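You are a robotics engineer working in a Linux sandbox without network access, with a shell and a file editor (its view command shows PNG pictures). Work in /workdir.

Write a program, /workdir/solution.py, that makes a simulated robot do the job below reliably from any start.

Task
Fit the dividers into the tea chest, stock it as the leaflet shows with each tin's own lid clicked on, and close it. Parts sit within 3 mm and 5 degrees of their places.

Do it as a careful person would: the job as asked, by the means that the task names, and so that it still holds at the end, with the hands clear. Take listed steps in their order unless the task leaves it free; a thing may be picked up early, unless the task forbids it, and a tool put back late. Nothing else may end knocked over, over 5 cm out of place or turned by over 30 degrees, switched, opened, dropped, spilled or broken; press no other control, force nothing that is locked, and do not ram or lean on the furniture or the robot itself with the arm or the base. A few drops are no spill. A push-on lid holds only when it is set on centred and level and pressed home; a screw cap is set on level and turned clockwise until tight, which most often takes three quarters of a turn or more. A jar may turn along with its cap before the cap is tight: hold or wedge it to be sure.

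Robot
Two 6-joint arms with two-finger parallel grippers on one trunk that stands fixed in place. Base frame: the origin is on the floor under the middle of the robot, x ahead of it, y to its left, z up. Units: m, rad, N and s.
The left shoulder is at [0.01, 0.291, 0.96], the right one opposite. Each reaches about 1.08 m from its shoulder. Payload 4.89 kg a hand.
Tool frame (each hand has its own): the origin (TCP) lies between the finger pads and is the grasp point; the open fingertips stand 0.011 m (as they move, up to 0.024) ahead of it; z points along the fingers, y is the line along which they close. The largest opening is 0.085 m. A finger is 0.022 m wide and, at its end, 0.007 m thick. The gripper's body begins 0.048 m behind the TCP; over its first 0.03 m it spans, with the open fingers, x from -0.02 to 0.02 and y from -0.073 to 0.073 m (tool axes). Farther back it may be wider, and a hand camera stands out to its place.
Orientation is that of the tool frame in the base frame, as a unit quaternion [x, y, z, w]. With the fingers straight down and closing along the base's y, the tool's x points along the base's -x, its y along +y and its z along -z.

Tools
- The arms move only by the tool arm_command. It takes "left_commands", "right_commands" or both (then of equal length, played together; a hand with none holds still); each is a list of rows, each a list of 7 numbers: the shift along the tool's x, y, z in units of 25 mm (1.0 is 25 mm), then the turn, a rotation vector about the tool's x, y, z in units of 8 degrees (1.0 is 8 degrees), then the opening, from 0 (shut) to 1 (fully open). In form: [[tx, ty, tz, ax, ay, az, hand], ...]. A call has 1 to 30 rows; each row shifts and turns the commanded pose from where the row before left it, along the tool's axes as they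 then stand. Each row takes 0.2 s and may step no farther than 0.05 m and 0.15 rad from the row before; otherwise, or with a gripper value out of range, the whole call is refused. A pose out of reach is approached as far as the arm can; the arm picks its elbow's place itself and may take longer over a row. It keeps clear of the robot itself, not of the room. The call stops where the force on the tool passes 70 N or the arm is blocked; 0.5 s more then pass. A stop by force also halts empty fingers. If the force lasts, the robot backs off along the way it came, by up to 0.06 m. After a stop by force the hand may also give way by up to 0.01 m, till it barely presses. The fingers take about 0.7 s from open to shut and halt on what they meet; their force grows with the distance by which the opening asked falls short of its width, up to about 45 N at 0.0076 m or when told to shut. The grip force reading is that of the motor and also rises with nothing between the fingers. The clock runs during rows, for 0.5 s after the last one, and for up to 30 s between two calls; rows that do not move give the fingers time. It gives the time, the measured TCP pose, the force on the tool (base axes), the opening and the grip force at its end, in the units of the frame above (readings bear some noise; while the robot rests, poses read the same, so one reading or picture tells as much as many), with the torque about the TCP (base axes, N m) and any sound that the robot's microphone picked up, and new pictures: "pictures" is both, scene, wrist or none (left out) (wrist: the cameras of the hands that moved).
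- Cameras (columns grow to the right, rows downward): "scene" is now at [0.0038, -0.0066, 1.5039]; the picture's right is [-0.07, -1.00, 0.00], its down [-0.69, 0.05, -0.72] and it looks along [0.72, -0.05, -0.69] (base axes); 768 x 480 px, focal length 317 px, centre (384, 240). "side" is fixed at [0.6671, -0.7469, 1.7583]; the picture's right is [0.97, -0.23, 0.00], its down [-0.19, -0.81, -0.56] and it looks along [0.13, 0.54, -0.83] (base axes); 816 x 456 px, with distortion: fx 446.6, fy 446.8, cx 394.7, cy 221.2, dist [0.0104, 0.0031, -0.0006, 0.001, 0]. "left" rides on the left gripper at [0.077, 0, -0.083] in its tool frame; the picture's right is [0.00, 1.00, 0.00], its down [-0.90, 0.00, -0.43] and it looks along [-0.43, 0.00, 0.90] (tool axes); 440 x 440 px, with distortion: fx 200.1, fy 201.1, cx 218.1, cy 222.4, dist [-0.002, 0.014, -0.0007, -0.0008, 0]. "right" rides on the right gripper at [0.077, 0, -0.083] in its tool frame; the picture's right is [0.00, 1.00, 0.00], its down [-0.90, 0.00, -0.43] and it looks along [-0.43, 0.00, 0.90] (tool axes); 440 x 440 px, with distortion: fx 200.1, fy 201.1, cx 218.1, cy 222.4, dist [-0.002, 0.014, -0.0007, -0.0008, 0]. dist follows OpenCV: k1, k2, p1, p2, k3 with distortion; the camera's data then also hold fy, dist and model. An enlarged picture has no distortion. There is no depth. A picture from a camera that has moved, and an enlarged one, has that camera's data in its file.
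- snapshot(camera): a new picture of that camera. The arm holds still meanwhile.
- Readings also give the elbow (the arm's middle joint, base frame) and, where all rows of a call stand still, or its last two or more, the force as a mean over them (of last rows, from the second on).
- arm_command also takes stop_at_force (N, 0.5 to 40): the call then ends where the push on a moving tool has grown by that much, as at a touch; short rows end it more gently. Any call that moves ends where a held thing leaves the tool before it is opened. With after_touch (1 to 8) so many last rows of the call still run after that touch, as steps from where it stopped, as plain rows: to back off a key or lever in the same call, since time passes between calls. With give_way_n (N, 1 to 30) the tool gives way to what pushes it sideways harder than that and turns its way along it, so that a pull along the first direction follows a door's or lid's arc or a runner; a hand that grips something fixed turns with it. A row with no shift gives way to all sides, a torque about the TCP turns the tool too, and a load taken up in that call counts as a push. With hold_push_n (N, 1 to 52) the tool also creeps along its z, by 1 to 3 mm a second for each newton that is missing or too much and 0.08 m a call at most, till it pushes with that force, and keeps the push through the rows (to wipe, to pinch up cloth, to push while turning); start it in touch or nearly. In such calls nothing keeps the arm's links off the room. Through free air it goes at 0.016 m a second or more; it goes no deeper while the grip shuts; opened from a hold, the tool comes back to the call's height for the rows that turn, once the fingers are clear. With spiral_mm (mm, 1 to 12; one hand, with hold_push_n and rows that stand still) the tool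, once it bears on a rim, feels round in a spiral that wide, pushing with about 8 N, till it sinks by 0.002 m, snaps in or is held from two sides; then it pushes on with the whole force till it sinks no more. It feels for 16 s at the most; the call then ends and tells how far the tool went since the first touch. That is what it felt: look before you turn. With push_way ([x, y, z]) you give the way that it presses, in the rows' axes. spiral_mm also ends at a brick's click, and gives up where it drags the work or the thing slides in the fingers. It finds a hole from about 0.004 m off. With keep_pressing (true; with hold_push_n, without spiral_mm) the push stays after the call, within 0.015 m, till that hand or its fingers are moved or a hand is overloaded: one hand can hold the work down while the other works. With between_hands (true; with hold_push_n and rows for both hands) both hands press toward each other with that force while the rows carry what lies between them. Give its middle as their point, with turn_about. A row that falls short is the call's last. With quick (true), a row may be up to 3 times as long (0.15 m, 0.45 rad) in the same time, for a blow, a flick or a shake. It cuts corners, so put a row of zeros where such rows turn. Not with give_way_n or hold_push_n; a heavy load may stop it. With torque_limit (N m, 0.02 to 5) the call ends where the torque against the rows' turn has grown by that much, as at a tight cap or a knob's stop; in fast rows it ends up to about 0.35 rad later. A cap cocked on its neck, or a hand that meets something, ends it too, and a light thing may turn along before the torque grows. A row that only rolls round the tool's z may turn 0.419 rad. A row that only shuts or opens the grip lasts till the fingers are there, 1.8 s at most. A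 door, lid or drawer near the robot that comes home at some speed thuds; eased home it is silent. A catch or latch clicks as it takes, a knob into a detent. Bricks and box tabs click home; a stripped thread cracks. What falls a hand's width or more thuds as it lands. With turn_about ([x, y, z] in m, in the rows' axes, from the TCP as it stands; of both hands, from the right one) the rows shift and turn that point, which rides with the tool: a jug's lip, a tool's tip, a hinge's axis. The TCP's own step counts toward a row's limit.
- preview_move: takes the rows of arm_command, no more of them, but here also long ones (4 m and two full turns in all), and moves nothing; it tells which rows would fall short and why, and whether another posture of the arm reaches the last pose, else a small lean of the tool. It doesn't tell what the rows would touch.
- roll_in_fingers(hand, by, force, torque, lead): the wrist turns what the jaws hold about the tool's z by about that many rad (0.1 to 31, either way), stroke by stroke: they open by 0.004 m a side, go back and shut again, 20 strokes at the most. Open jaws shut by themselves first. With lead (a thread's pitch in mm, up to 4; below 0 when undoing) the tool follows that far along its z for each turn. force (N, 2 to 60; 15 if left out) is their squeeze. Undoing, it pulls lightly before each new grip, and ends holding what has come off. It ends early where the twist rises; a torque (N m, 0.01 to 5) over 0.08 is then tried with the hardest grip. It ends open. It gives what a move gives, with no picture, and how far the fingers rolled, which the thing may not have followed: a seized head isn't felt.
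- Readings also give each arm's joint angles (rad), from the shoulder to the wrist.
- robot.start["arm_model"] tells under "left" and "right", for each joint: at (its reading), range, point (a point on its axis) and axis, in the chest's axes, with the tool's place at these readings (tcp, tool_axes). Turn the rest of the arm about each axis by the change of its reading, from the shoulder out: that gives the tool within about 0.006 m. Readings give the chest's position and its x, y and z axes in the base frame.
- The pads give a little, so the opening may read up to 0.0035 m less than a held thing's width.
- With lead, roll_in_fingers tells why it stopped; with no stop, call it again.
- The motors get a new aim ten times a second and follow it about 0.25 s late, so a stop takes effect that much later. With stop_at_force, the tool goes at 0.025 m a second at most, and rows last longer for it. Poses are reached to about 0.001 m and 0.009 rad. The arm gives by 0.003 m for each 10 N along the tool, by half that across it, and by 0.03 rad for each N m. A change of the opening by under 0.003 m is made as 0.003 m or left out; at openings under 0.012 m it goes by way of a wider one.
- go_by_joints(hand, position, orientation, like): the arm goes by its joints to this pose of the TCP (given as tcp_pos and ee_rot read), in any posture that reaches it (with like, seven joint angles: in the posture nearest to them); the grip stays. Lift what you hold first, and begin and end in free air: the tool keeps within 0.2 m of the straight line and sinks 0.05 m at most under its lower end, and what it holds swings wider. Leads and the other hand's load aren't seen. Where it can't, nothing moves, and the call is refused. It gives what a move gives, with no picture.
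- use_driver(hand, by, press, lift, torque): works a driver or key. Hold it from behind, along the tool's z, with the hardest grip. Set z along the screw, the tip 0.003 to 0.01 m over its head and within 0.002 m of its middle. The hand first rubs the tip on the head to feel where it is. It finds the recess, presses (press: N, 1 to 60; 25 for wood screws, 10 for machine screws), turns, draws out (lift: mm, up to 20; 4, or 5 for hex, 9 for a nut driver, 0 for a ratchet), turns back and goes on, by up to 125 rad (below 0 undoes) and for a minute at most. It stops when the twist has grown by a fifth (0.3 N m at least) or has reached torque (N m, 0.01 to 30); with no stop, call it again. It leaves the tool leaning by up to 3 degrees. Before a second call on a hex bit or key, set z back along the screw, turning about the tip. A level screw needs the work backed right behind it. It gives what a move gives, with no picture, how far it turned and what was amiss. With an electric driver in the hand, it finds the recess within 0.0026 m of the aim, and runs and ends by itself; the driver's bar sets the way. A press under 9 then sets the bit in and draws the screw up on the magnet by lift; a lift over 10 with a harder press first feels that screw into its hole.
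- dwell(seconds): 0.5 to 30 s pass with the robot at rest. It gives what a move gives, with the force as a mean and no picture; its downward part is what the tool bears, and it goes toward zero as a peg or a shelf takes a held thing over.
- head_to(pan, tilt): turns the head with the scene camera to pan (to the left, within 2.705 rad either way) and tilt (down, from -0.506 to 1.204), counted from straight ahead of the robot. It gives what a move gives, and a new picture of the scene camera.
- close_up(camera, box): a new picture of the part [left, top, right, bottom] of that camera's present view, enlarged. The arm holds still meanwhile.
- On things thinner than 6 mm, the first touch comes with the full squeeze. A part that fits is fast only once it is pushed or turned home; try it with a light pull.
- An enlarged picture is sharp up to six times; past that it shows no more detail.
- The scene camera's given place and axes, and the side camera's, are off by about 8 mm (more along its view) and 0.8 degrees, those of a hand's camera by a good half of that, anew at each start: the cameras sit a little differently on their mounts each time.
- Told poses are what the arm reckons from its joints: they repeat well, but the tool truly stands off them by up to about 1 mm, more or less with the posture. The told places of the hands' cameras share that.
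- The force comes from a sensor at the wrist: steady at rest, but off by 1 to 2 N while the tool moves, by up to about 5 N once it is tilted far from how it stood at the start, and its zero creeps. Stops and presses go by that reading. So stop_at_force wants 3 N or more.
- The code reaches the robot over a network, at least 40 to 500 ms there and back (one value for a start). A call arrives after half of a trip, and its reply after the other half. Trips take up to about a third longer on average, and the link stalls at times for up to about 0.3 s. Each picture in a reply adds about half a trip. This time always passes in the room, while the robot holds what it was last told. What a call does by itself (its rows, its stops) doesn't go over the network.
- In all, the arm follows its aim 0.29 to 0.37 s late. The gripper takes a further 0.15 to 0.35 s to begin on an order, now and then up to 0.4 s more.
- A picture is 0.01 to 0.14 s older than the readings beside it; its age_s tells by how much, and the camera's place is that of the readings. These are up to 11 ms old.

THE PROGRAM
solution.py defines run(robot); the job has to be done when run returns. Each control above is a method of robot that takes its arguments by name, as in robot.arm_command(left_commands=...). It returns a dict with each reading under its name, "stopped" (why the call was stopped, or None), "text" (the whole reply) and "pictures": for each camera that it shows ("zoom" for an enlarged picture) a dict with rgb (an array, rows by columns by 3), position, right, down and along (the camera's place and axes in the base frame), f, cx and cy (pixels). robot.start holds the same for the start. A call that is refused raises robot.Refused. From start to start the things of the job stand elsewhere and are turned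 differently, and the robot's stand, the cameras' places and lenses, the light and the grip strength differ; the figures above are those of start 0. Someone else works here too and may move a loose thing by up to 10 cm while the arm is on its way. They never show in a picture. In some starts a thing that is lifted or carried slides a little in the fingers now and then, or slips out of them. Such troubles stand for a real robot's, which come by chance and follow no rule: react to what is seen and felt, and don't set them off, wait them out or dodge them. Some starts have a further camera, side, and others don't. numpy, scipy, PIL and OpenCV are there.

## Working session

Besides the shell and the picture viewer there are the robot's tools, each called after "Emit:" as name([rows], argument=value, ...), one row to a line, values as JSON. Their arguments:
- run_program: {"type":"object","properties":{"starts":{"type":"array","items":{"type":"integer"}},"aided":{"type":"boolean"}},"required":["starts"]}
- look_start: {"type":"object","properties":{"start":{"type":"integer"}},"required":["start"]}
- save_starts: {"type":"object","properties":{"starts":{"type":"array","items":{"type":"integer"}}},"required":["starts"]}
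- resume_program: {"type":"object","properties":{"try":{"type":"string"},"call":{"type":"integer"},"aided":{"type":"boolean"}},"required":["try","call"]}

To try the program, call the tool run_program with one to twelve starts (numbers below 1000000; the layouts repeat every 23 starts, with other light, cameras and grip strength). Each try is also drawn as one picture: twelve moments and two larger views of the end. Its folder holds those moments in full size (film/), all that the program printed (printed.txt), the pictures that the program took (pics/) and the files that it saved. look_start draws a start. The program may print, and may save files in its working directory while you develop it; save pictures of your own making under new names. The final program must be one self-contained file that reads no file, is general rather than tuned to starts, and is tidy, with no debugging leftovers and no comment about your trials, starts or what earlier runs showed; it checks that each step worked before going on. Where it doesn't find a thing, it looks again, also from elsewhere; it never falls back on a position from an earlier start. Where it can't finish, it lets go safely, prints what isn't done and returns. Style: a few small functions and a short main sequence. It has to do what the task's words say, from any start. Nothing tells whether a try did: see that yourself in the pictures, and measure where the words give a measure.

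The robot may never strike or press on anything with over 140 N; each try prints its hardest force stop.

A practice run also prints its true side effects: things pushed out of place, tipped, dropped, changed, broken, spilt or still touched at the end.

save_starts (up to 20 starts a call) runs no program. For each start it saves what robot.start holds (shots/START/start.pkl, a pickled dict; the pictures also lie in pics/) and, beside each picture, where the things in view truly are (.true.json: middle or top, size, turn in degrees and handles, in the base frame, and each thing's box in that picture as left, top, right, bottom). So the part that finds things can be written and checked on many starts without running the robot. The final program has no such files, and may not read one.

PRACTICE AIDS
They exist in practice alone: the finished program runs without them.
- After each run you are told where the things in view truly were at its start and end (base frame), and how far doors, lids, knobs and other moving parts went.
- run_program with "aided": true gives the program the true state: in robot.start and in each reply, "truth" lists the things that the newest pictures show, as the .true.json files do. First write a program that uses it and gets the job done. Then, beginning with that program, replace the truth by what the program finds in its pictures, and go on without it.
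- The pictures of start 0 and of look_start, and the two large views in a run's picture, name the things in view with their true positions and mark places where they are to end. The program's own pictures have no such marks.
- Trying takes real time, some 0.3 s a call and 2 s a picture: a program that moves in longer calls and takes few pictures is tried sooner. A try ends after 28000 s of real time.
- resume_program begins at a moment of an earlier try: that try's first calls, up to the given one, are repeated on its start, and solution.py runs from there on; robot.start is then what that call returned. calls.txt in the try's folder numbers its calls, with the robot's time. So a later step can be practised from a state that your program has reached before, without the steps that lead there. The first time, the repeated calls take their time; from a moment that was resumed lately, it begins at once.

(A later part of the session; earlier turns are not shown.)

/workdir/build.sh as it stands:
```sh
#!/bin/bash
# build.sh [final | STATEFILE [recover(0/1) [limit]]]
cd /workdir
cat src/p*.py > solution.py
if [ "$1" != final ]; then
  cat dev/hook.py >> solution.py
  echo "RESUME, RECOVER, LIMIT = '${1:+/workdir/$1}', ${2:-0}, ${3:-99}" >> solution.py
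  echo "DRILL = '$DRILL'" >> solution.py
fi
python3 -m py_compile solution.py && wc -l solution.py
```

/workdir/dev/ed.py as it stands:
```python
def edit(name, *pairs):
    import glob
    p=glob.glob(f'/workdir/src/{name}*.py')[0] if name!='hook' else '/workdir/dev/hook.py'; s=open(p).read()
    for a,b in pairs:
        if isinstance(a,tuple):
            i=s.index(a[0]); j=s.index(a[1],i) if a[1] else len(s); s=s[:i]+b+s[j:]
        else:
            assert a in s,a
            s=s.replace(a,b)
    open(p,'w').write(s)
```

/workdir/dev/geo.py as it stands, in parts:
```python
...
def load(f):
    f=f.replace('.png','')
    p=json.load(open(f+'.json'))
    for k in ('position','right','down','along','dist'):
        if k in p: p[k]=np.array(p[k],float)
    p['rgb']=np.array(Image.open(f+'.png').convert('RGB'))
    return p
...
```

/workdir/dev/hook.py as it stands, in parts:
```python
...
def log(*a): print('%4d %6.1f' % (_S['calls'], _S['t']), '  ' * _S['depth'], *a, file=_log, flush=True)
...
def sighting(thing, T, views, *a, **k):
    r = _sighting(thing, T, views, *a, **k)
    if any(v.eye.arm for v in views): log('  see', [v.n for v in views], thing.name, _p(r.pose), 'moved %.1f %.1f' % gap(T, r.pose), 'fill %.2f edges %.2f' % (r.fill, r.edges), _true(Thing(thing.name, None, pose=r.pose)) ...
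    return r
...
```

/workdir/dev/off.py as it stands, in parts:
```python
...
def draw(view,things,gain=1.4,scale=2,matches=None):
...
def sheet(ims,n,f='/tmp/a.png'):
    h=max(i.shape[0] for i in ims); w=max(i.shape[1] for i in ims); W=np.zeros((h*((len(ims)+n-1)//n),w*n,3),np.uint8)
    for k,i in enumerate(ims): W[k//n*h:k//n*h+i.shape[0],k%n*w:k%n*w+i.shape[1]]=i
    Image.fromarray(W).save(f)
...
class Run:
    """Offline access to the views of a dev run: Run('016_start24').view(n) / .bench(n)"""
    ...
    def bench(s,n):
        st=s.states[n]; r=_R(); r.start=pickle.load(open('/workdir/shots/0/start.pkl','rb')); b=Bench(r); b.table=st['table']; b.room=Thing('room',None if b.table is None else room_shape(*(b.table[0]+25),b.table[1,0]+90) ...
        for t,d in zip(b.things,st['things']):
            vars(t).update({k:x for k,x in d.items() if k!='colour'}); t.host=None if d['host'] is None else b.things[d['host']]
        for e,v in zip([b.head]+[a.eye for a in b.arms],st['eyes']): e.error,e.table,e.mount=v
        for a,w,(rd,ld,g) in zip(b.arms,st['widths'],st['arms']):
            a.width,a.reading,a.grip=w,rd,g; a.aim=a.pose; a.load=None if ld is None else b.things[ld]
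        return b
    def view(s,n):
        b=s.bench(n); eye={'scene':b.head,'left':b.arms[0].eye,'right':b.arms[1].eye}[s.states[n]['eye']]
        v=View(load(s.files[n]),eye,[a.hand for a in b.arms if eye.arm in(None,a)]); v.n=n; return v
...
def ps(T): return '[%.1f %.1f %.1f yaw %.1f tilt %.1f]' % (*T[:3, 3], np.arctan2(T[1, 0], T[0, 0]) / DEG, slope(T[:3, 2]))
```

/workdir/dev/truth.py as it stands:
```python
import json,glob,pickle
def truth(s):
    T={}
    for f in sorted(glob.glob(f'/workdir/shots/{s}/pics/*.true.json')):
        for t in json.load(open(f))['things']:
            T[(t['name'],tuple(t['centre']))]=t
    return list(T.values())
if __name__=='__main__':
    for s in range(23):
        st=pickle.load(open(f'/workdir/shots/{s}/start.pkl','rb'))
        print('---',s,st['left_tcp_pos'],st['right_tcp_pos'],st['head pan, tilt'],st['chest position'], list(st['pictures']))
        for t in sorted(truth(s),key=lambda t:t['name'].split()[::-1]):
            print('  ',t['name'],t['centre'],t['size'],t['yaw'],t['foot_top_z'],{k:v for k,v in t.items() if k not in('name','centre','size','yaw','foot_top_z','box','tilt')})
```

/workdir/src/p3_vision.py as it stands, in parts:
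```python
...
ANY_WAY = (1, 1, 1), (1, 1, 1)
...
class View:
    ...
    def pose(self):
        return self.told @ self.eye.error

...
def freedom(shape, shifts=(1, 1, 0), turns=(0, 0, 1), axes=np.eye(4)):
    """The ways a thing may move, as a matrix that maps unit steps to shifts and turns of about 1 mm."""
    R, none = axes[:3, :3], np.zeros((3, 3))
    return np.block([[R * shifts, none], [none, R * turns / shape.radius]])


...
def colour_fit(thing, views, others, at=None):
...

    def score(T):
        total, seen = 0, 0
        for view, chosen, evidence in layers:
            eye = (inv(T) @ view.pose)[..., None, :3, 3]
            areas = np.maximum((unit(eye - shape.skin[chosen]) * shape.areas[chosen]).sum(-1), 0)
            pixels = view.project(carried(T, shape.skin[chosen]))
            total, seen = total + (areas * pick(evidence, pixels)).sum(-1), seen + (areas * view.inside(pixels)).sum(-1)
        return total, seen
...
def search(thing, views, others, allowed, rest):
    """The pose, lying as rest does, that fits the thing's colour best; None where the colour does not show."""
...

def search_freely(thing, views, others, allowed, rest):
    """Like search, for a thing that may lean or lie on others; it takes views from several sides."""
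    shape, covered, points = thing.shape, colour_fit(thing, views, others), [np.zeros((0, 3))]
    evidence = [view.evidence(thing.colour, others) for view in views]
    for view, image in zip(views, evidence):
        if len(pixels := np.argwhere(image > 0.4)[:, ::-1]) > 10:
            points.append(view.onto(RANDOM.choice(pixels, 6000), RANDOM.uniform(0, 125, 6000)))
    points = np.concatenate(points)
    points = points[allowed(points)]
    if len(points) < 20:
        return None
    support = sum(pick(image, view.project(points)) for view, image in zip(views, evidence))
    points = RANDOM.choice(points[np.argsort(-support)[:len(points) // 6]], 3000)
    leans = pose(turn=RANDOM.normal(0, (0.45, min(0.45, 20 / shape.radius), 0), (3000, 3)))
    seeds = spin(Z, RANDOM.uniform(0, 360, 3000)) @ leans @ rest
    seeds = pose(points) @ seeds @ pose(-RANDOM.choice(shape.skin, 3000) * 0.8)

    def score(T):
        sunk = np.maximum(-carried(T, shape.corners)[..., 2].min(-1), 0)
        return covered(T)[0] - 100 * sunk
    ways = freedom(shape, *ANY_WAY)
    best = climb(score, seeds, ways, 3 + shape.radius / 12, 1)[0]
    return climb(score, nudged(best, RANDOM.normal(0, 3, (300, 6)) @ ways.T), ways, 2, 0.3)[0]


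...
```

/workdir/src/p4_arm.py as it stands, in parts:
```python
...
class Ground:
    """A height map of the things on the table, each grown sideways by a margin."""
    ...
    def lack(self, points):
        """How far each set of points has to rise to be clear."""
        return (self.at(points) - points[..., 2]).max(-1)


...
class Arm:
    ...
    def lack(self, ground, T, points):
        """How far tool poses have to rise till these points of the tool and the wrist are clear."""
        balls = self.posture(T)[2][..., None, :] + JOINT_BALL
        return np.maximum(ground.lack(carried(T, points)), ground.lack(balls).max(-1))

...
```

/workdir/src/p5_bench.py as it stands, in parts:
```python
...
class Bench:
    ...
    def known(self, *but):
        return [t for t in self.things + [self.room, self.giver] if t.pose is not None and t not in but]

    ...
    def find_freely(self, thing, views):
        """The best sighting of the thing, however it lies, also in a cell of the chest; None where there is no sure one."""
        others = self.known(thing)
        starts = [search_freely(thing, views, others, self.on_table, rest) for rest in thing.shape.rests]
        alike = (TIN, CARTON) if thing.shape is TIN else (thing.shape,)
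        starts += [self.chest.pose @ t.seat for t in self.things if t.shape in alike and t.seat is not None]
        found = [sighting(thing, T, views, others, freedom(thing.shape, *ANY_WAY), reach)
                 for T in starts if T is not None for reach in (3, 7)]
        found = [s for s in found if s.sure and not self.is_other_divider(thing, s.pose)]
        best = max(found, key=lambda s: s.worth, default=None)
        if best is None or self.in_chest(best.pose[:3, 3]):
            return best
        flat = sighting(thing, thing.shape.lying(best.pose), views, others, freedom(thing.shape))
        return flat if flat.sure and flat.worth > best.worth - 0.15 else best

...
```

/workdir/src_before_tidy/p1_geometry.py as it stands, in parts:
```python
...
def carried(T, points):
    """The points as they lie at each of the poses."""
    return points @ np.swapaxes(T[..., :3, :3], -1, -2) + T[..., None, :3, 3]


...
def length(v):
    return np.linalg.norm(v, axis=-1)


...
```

View /tmp/a.png

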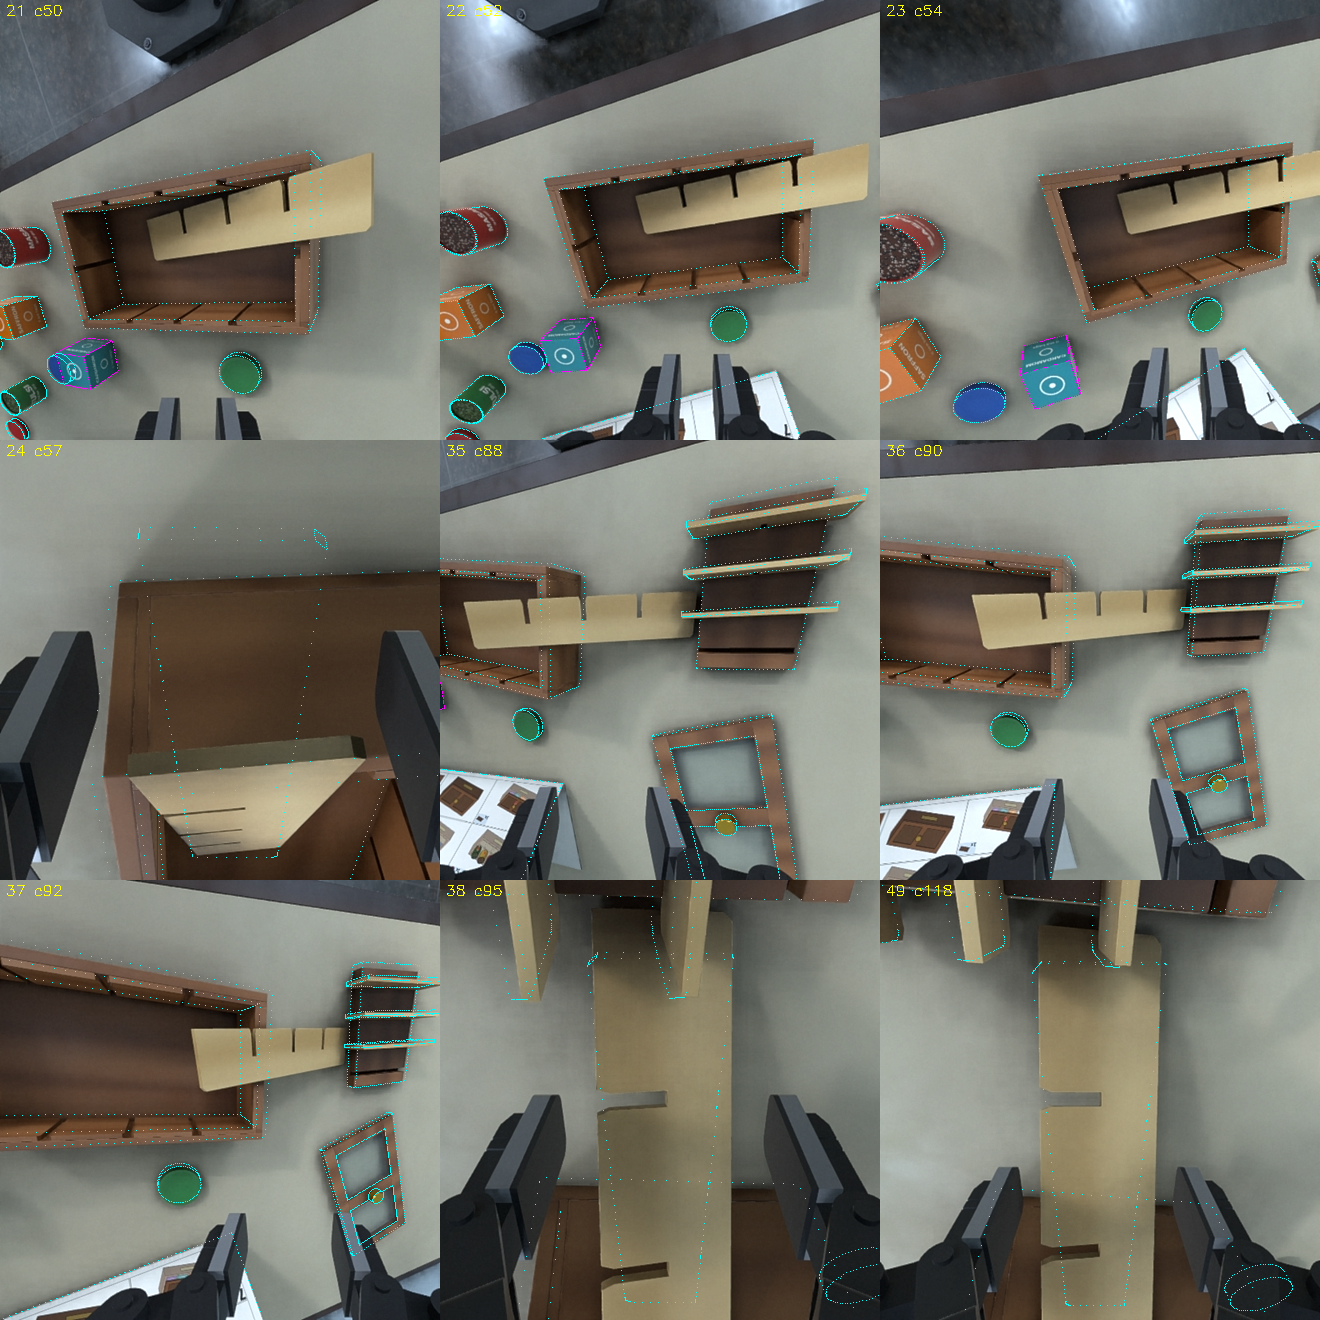

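```bash
cd /workdir; cat > dev/t_seek.py <<'EOF'
# t_seek.py part nparts out [filter]
exec(open('/workdir/dev/off.py').read())
import re
cases=[]
for d in sorted(glob.glob('/workdir/runs/02[12578]_*')):
    name=d.split('/')[-1]; seen=set()
    for l in open(d+'/log.txt'):
        if (m:=re.search(r'see \[(\d+), (\d+), (\d+)\] (.*?) \[',l)) and m[1] not in seen:
            seen.add(m[1]); cases.append((name,[int(m[i]) for i in(1,2,3)],m[4]))
if len(sys.argv)>4: cases=[c for c in cases if re.search(sys.argv[4],c[0]+' '+c[2])]
res={}; runs={}
for name,ns,tn in cases[int(sys.argv[1])::int(sys.argv[2])]:
    if name not in runs: runs={name:Run(name)}
    r=runs[name]; b=r.bench(ns[-1]); t=[x for x in b.things if x.name==tn][0]; vs=[r.view(n) for n in ns]
    for v in vs: v.eye=vs[-1].eye
    t.pose=None; t0=time.time(); s=b.find_freely(t,vs)
    res[name,ns[0],tn]=(None if s is None else (s.pose,s.fill,s.edges),time.time()-t0)
pickle.dump(res,open(f'/tmp/seek_{sys.argv[3]}_{sys.argv[1]}.pkl','wb'))
EOF
cat > dev/t_seekcmp.py <<'EOF'
exec(open('/workdir/dev/off.py').read())
def ld(n):
    d={}
    for f in glob.glob(f'/tmp/seek_{n}_*.pkl'): d.update(pickle.load(open(f,'rb')))
    return d
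A,B=ld(sys.argv[1]),ld(sys.argv[2]); same=0
def f(x): return 'None' if x[0] is None else '%s f%.2f e%.2f'%(ps(x[0][0]),*x[0][1:])
for k in sorted(B):
    a,b=A[k],B[k]
    if a[0] is None and b[0] is None or a[0] is not None and b[0] is not None and length((a[0][0]-b[0][0])[:3,3])<2.5: same+=1
    else: print(k[0][2:],k[1],k[2][:13],f(a),'->',f(b))
print('same',same,'of',len(B),'time %.1f %.1f'%(np.mean([A[k][1] for k in B]),np.mean([x[1] for x in B.values()])))
print('weak:',[(k[0][4:],k[1],k[2][:9],round(x[0][2],2)) for k,x in sorted(B.items()) if x[0] is not None and x[0][2]<0.55])
EOF
time (for i in 0 1; do OMP_NUM_THREADS=1 python3 dev/t_seek.py $i 2 old & done; wait); python3 dev/t_seekcmp.py old old
```

```text
Still running in the background as job /tmp/bash_jobs.1000/d0137e745b4c (pid 11831).
```

```bash
cat /tmp/bash_jobs.1000/d0137e745b4c/stdout /tmp/bash_jobs.1000/d0137e745b4c/stderr
```

```text
same 306 of 306 time 3.7 3.7
weak: [('start75', 45, 'short div', np.float64(0.51)), ('start77', 38, 'short div', np.float64(0.49)), ('start78', 21, 'long divi', np.float64(0.54)), ('start78', 40, 'long divi', np.float64(0.48)), ('start79', 69, 'short div', np.float64(0.45)), ('start79', 122, 'short div', np.float64(0.45)), ('start80', 21, 'long divi', np.float64(0.49)), ('start80', 76, 'short div', np.float64(0.55)), ('start80', 79, 'short div', np.float64(0.55)), ('start80', 105, 'short div', np.float64(0.55)), ('start80', 116, 'short div', np.float64(0.54)), ('start80', 126, 'short div', np.float64(0.54)), ('start82', 55, 'short div', np.float64(0.5)), ('start82', 156, 'yellow te', np.float64(0.55)), ('start83', 42, 'short div', np.float64(0.53)), ('start83', 114, 'blue tea ', np.float64(0.43)), ('start83', 122, 'blue tea ', np.float64(0.45)), ('start84', 53, 'short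 div', np.float64(0.52)), ('start84', 91, 'short div', np.float64(0.49)), ('start84', 94, 'short div', np.float64(0.54)), ('start84', 103, 'short div', np.float64(0.55)), ('start85', 115, 'green tea', np.float64(0.52)), ('start85', 118, 'green tea', np.float64(0.51)), ('start85', 122, 'green tea', np.float64(0.51)), ('start85', 131, 'green tea', np.float64(0.48)), ('start85', 152, 'green tea', np.float64(0.54)), ('start86', 36, 'short div', np.float64(0.54)), ('start86', 101, 'short div', np.float64(0.45)), ('start86', 106, 'short div', np.float64(0.4)), ('start87', 38, 'short div', np.float64(0.48)), ('start87', 74, 'short div', np.float64(0.46)), ('start87', 251, 'red tin l', np.float64(0.48)), ('start88', 48, 'short div', np.float64(0.54)), ('start88', 51, 'short div', np.float64(0.55)), ('start95', 21, 'long divi', np.float64(0.4)), ('start95', 54, 'long divi', np.float64(0.51)), ('start95', 63, 'long divi', np.float64(0.42))]

real	9m59.753s
user	19m41.289s
sys	0m2.587s
```

```bash
cd /workdir; cp src/p3_vision.py /tmp/p3_old.py; python3 - <<'EOF'
exec(open('/workdir/dev/ed.py').read())
edit('p3',
("min(0.45, 20 / shape.radius)","min(0.45, 35 / shape.radius)"),
('''        return covered(T)[0] - 100 * sunk
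''','''        return covered(T)[0] / (1 - np.minimum(T[..., 2, 3] / height, 0.5)) ** 2 - 100 * sunk
'''),
('''    def score(T):
        sunk =''','''    height = np.mean([view.pose[2, 3] for view in views])

    def score(T):
        """What lies higher fills more of the pictures."""
        sunk ='''))
EOF
for i in 0 1; do OMP_NUM_THREADS=1 python3 dev/t_seek.py $i 2 new 'start95 long|start96 long|start105 long' & done; wait; python3 dev/t_seekcmp.py old new
```

```text
8_start95 21 long divider [724.8 288.4 26.2 yaw -93.9 tilt 96.6] f0.92 e0.40 -> [722.0 281.2 52.6 yaw -92.8 tilt 95.1] f0.93 e0.72
8_start95 26 long divider None -> [722.3 281.5 53.7 yaw 87.3 tilt 85.6] f0.94 e0.69
8_start95 31 long divider None -> [740.1 364.1 65.3 yaw 91.1 tilt 89.6] f0.85 e0.58
8_start95 35 long divider None -> [740.8 370.1 68.9 yaw 90.9 tilt 77.6] f0.87 e0.50
8_start95 42 long divider None -> [741.0 364.0 65.1 yaw 90.8 tilt 81.0] f0.86 e0.60
8_start95 46 long divider None -> [741.5 366.4 77.2 yaw -89.6 tilt 88.3] f0.82 e0.47
8_start95 63 long divider [761.3 255.9 28.1 yaw 60.5 tilt 75.3] f0.91 e0.42 -> [754.9 253.6 49.1 yaw -117.3 tilt 92.3] f0.93 e0.72
same 3 of 10 time 3.5 3.4
weak: [('start95', 35, 'long divi', np.float64(0.5)), ('start95', 46, 'long divi', np.float64(0.47)), ('start95', 54, 'long divi', np.float64(0.51))]
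```

```bash
cd /workdir; cat > /tmp/t.py <<'EOF'
exec(open('/workdir/dev/off.py').read())
r=Run('028_start95'); ims=[]
for ns in ([31,32,33],[35,36,37],[42,43,44],[46,47,48]):
    b=r.bench(ns[-1]); t=b.dividers[0]; vs=[r.view(n) for n in ns]; t.pose=None; o=b.known(t)
    s=b.find_freely(t,vs); out=['%s %.2f %.2f'%(ps(s.pose),s.fill,s.edges)]
    for reach in (7,7,4):
        s2=sighting(t,s.pose,vs,o,freedom(t.shape,*ANY_WAY),reach)
        if s2.worth>s.worth: s=s2
        out.append('%.2f %.2f'%(s.fill,s.edges))
    print(*out,ps(s.pose),sep=' | '); t.pose=s.pose
    if ns[0]==35: ims=[draw(v,[t],scale=1) for v in vs]
sheet(ims,3)
EOF
python3 /tmp/t.py
```

```text
[740.0 367.7 63.7 yaw -88.8 tilt 91.3] 0.86 0.57 | 0.86 0.59 | 0.86 0.59 | 0.86 0.59 | [740.0 367.5 63.5 yaw -89.1 tilt 90.1]
[740.9 369.9 65.0 yaw -89.1 tilt 81.7] 0.90 0.57 | 0.88 0.64 | 0.88 0.64 | 0.88 0.64 | [741.1 368.6 64.2 yaw -89.1 tilt 84.9]
[740.4 371.8 63.3 yaw -89.0 tilt 90.9] 0.91 0.57 | 0.89 0.62 | 0.89 0.62 | 0.89 0.62 | [740.7 368.6 63.1 yaw -89.2 tilt 91.2]
[740.8 369.7 66.1 yaw 91.2 tilt 85.7] 0.88 0.54 | 0.88 0.62 | 0.88 0.62 | 0.88 0.62 | [741.0 368.8 64.2 yaw 90.9 tilt 87.1]
```

View /tmp/a.png

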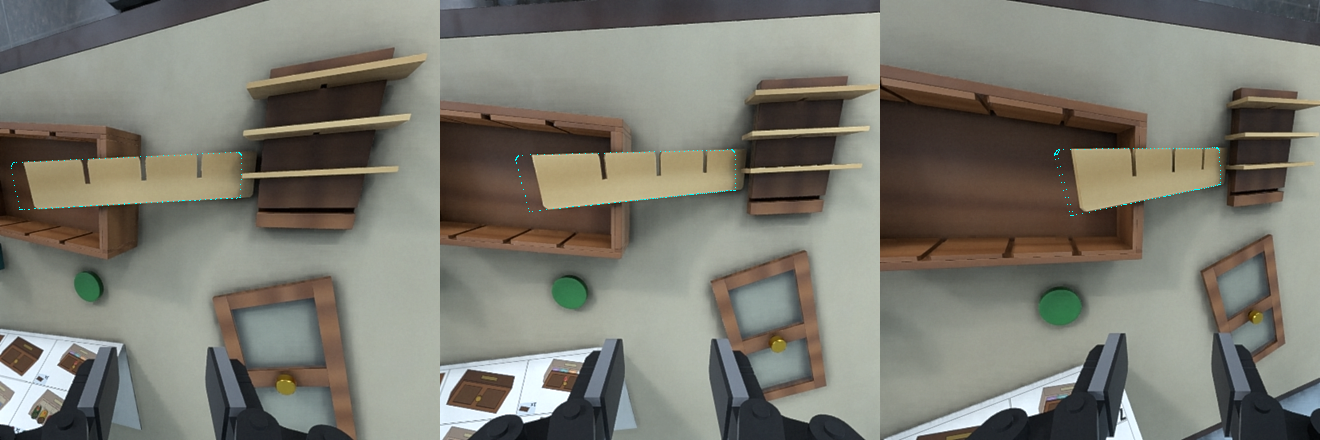

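```bash
cd /workdir; python3 - <<'EOF'
exec(open('/workdir/dev/ed.py').read())
edit('p5',
('''                 for T in starts if T is not None for reach in (3, 7)]''','''                 for T in starts if T is not None for reach in (3, 7, 4 + thing.shape.radius / 10)]'''))
EOF
for i in 0 1; do OMP_NUM_THREADS=1 python3 dev/t_seek.py $i 2 new 'start95 long|start96 long|start105 long' & done; wait; python3 dev/t_seekcmp.py old new
```

```text
8_start95 21 long divider [724.8 288.4 26.2 yaw -93.9 tilt 96.6] f0.92 e0.40 -> [722.0 281.3 52.4 yaw -92.8 tilt 94.6] f0.93 e0.71
8_start95 26 long divider None -> [722.3 281.5 54.1 yaw -92.7 tilt 77.7] f0.94 e0.72
8_start95 31 long divider None -> [740.1 365.0 64.6 yaw 91.1 tilt 89.4] f0.86 e0.57
8_start95 35 long divider None -> [741.1 365.1 66.6 yaw -89.1 tilt 91.2] f0.87 e0.61
8_start95 42 long divider None -> [740.6 369.9 62.9 yaw -89.0 tilt 90.6] f0.90 e0.59
8_start95 46 long divider None -> [741.2 359.8 72.5 yaw -89.3 tilt 85.2] f0.82 e0.58
8_start95 63 long divider [761.3 255.9 28.1 yaw 60.5 tilt 75.3] f0.91 e0.42 -> [755.0 253.6 49.0 yaw -117.4 tilt 92.7] f0.93 e0.72
same 3 of 10 time 3.5 4.0
weak: [('start95', 54, 'long divi', np.float64(0.51))]
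```

```bash
cd /workdir; sed -i 's/for reach in (3, 7, 4 + thing.shape.radius \/ 10)\]/for reach in (3, 7)]/' src/p5_bench.py; grep -n "for reach in (3" src/p5_bench.py; for i in 0 1; do OMP_NUM_THREADS=1 python3 dev/t_seek.py $i 2 new & done; wait; python3 dev/t_seekcmp.py old new | sed 's/ yaw / y/g; s/ tilt / t/g; s/np.float64//g'
```

```text
104:                 for T in starts if T is not None for reach in (3, 7)]
Still running in the background as job /tmp/bash_jobs.1000/94bcb33720a2 (pid 11949).
```

```bash
cat /tmp/bash_jobs.1000/94bcb33720a2/stdout /tmp/bash_jobs.1000/94bcb33720a2/stderr | cut -c1-1300
```

```text
104:                 for T in starts if T is not None for reach in (3, 7)]
2_start80 143 short divider [738.1 -49.7 2.0 y-142.5 t90.0] f0.91 e0.62 -> [741.2 -47.2 2.0 y37.4 t90.0] f0.93 e0.59
5_start82 21 long divider [790.5 108.8 76.0 y87.2 t25.2] f0.67 e0.61 -> [792.9 109.0 72.5 y-93.4 t157.8] f0.89 e0.57
5_start82 145 yellow tea ti [926.9 25.8 43.6 y-127.6 t176.6] f0.99 e0.60 -> [914.8 -42.2 95.4 y-134.1 t171.7] f1.07 e0.52
5_start82 156 yellow tea ti [929.6 45.7 27.9 y-52.0 t180.0] f1.03 e0.55 -> [924.3 14.5 51.7 y-60.5 t175.9] f1.09 e0.53
5_start83 114 blue tea tin [838.0 180.8 39.7 y-20.1 t81.2] f0.57 e0.43 -> None
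5_start83 122 blue tea tin [829.2 181.0 32.2 y-179.4 t83.8] f0.65 e0.45 -> None
5_start83 134 blue tea tin None -> [824.0 178.5 32.5 y-45.5 t164.9] f0.84 e0.60
5_start83 222 red tin lid [831.5 121.0 13.3 y105.8 t2.3] f0.91 e0.75 -> [831.4 121.3 17.0 y-56.7 t10.4] f0.90 e0.71
5_start85 115 green tea tin [745.2 77.6 23.0 y152.3 t90.0] f0.75 e0.52 -> None
5_start85 118 green tea tin [744.9 77.6 23.0 y175.3 t90.0] f0.73 e0.51 -> None
5_start85 122 green tea tin [745.3 78.2 23.0 y158.6 t90.0] f0.77 e0.51 -> None
5_start85 127 green tea tin [745.5 78.0 23.0 y151.2 t90.0] f0.80 e0.61 -> None
5_start85 131 green tea tin [744.9 77.3 23.0 y-26.7 t90.0] f0.75 e0.48 -> [742.1 72.8 32.0 y-50.9 t155.9] f0.61 e0.40
5_start85 140 green tea tin None -> [745.6 78.0 23.0 y154.1 t90.0] f0.78 e0.61
5_start85 152 green tea tin [744.9 77.7 23.0 y150.7 t90.0] f0.75 e0.54 -> None
5_start85 155 green tea tin [745.7 78.0 23.0 y-26.6 t90.0] f0.80 e0.62 -> None
5_start85 209 green tin lid [889.8 131.1 57.6 y-119.4 t2.2] f0.28 e0.65 -> None
5_start86 101 short divider [825.4 134.0 51.3 y178.2 t90.1] f0.95 e0.45 -> [816.6 134.4 55.4 y-2.2 t90.2] f0.95 e0.64
5_start86 106 short divider [809.4 125.8 36.6 y177.0 t43.0] f0.66 e0.40 -> [818.8 133.6 58.7 y177.3 t73.2] f0.94 e0.62
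5_start86 136 green tea tin [946.7 146.6 27.9 y133.6 t0.0] f0.79 e0.65 -> [932.8 70.2 98.3 y-121.8 t169.6] f0.68 e0.52
5_start87 143 blue tea tin None -> [813.7 128.5 71.1 y131.0 t143.9] f0.48 e0.80
5_start87 147 blue tea tin None -> [813.0 127.6 70.9 y-31.1 t144.9] f0.57 e0.79
5_start87 155 blue tea tin None -> [813.5 128.4 71.3 y-126.9 t143.9] f0.46 e0.78
5_start87 159 blue tea tin None -> [813.1 127.7 70.9 y172.4 t144.2] f0.52 e0.74
5_start87 251 red tin lid [961.2 4.9 5.4 y52.4 t0.0] f0.88 e0.48 -> [963.9 3.1 2.2 y-91.5 t8.1] f0.94 e0.57
5_start88 158 yellow tea ti [932.7 128.3 31.7 y109.1 t24.6] f0.39 e0.71 -> [807.9 91.4 36.5 y16.6 t0.7] f0.37 e0.71
5_start88 165 yellow tea ti [921.9 119.3 37.1 y17.0 t0.2] f0.59 e0.94 -> None
5_start88 169 yellow tea ti [883.5 -18.7 27.9 y86.5 t0.0] f0.55 e0.80 -> None
8_start95 21 long divider [724.8 288.4 26.2 y-93.9 t96.6] f0.92 e0.40 -> [722.1 282.4 52.5 y-92.7 t91.6] f0.93 e0.61
8_start95 26 long divider None -> [722.3 280.8 54.7 y-92.8 t96.5] f0.92 e0.59
8_start95 31 long divider None -> [740.2 369.1 62.4 y-88.9 t92.2] f0.89 e0.58
8_start95 35 long divider None -> [740.9 371.4 64.5 y91.0 t88.3] f0.91 e0.58
8_start95 42 long divider None -> [741.0 364.0 65.0 y91.1 t83.8] f0.86 e0.62
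8_start95 46 long divider None -> [741.1 360.1 71.4 y-89.2 t84.5] f0.82 e0.59
8_start95 63 long divider [761.3 255.9 28.1 y60.5 t75.3] f0.91 e0.42 -> [755.0 253.5 49.0 y62.7 t87.0] f0.93 e0.66
8_start96 40 short divider [762.3 339.5 28.0 y88.6 t0.3] f0.94 e0.67 -> [762.5 339.3 22.0 y88.7 t0.0] f0.93 e0.51
same 270 of 306 time 3.7 3.9
weak: [('start75', 45, 'short div', (0.52)), ('start75', 75, 'short div', (0.54)), ('start75', 121, 'short div', (0.55)), ('start77', 38, 'short div', (0.49)), ('start78', 29, 'long divi', (0.5)), ('start78', 40, 'long divi', (0.48)), ('start79', 69, 'short div', (0.44)), ('start79', 122, 'short div', (0.45)), ('start80', 21, 'long divi', (0.49)), ('start80', 41, 'short div', (0.53)), ('start80', 76, 'short div', (0.55)), ('start80', 116, 'short div', (0.54)), ('start80', 126, 'short div', (0.53)), ('start82', 55, 'short div', (0.51)), ('start82', 145, 'yellow te', (0.52)), ('start82', 156, 'yellow te', (0.53)), ('start83', 42, 'short div', (0.5)), ('start84', 53, 'short div', (0.53)), ('start84', 91, 'short div', (0.49)), ('start84', 94, 'short div', (0.54)), ('start84', 103, 'short div', (0.55)), ('start85', 131, 'green tea', (0.4)), ('start86', 36, 'short div', (0.53)), ('start86', 136, 'green tea', (0.52)), ('start87', 38, 'short div', (0.49)), ('start87', 74, 'short div', (0.46)), ('start88', 48, 'short div', (0.54)), ('start88', 51, 'short div', (0.53)), ('start95', 54, 'long divi', (0.46)), ('start96', 40, 'short div', (0.51))]
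```

```bash
cd /workdir; cp /tmp/p3_old.py src/p3_vision.py; python3 - <<'EOF'
exec(open('/workdir/dev/ed.py').read())
edit('p3',
('''def search_freely(thing, views, others, allowed, rest):
    """Like search, for a thing that may lean or lie on others; it takes views from several sides."""''',
'''def search_freely(thing, views, others, allowed, rest, aloft):
    """Like search, for a thing that may lean or lie on others; it takes views from several sides.

    With aloft, it favours the poses that fill more of the pictures: the higher ones.
    """'''),
("min(0.45, 20 / shape.radius)","min(0.45, (35 if aloft else 20) / shape.radius)"),
('''        return covered(T)[0] - 100 * sunk
''','''        distance = 1 - aloft * np.minimum(T[..., 2, 3] / views[0].pose[2, 3], 0.5)
        return covered(T)[0] / distance ** 2 - 100 * sunk
'''))
edit('p5',
('''        others = self.known(thing)
        starts = [search_freely(thing, views, others, self.on_table, rest) for rest in thing.shape.rests]
''','''        others = self.known(thing)
        ground = Ground(others, 4)
        starts = [search_freely(thing, views, others, self.on_table, rest, aloft)
                  for rest in thing.shape.rests for aloft in (False, True)]
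'''),
('''        best = max(found, key=lambda s: s.worth, default=None)
        if best is None or self.in_chest''','''        best = max(found, default=None,
                   key=lambda s: s.worth + np.clip(ground.lack(carried(s.pose, thing.shape.skin)) / 60, -0.4, 0))
        if best is None or self.in_chest'''))
EOF
for i in 0 1; do OMP_NUM_THREADS=1 python3 dev/t_seek.py $i 2 new & done; wait; python3 dev/t_seekcmp.py old new | sed 's/ yaw / y/g; s/ tilt / t/g; s/np.float64//g' | grep -v ^weak
```

```text
Still running in the background as job /tmp/bash_jobs.1000/eba60ff8164c (pid 12008).
```

```bash
cat /tmp/bash_jobs.1000/eba60ff8164c/stdout /tmp/bash_jobs.1000/eba60ff8164c/stderr | cut -c1-200
```

```text
5_start82 145 yellow tea ti [926.9 25.8 43.6 y-127.6 t176.6] f0.99 e0.60 -> [930.7 46.6 27.9 y-71.3 t180.0] f1.00 e0.62
5_start82 211 green tin lid [830.1 -41.8 74.6 y-94.9 t11.0] f0.97 e0.71 -> [829.8 -41.1 69.3 y-92.3 t3.9] f0.95 e0.54
5_start83 122 blue tea tin [829.2 181.0 32.2 y-179.4 t83.8] f0.65 e0.45 -> [827.8 179.3 38.6 y-45.1 t84.2] f0.63 e0.41
5_start83 125 blue tea tin None -> [831.3 178.2 33.0 y176.4 t72.4] f0.78 e0.40
5_start85 122 green tea tin [745.3 78.2 23.0 y158.6 t90.0] f0.77 e0.51 -> None
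5_start85 127 green tea tin [745.5 78.0 23.0 y151.2 t90.0] f0.80 e0.61 -> None
5_start85 140 green tea tin None -> [745.7 78.0 23.0 y156.0 t90.0] f0.80 e0.60
5_start85 155 green tea tin [745.7 78.0 23.0 y-26.6 t90.0] f0.80 e0.62 -> None
5_start85 209 green tin lid [889.8 131.1 57.6 y-119.4 t2.2] f0.28 e0.65 -> None
5_start86 101 short divider [825.4 134.0 51.3 y178.2 t90.1] f0.95 e0.45 -> [816.7 134.4 55.2 y-2.1 t90.1] f0.95 e0.69
5_start86 106 short divider [809.4 125.8 36.6 y177.0 t43.0] f0.66 e0.40 -> [812.5 133.1 62.4 y177.6 t65.9] f0.93 e0.68
5_start87 143 blue tea tin None -> [813.7 128.5 71.1 y129.6 t143.9] f0.48 e0.80
5_start87 147 blue tea tin None -> [812.9 127.6 71.0 y-104.2 t144.7] f0.56 e0.78
5_start87 150 blue tea tin None -> [827.6 126.0 33.5 y-14.5 t169.1] f0.45 e0.52
5_start87 155 blue tea tin None -> [813.5 128.4 71.3 y-29.2 t143.9] f0.46 e0.78
5_start87 159 blue tea tin None -> [813.4 127.9 69.2 y-86.1 t36.7] f0.63 e0.73
5_start87 251 red tin lid [961.2 4.9 5.4 y52.4 t0.0] f0.88 e0.48 -> [963.4 3.6 3.6 y-95.5 t8.5] f0.94 e0.57
5_start88 146 red tea tin [807.9 91.5 35.6 y11.9 t2.4] f0.35 e0.69 -> [922.2 119.4 36.9 y15.4 t0.7] f0.59 e0.43
5_start88 165 yellow tea ti [921.9 119.3 37.1 y17.0 t0.2] f0.59 e0.94 -> None
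8_start95 21 long divider [724.8 288.4 26.2 y-93.9 t96.6] f0.92 e0.40 -> [721.9 282.6 56.2 y-92.6 t92.1] f0.94 e0.66
8_start95 26 long divider None -> [722.4 281.6 53.3 y87.4 t87.5] f0.94 e0.69
8_start95 31 long divider None -> [740.1 365.7 64.3 y91.1 t89.5] f0.87 e0.58
8_start95 35 long divider None -> [741.0 360.8 71.3 y-89.0 t97.6] f0.82 e0.48
8_start95 42 long divider None -> [740.6 367.6 64.6 y-88.9 t91.1] f0.86 e0.59
8_start95 46 long divider None -> [740.9 369.1 65.4 y-89.0 t96.6] f0.88 e0.55
8_start95 63 long divider [761.3 255.9 28.1 y60.5 t75.3] f0.91 e0.42 -> [754.8 253.5 49.7 y-117.5 t93.9] f0.93 e0.61
same 280 of 306 time 3.7 6.6
```

```bash
cd /workdir; ./build.sh
```

```text
2036 solution.py
```

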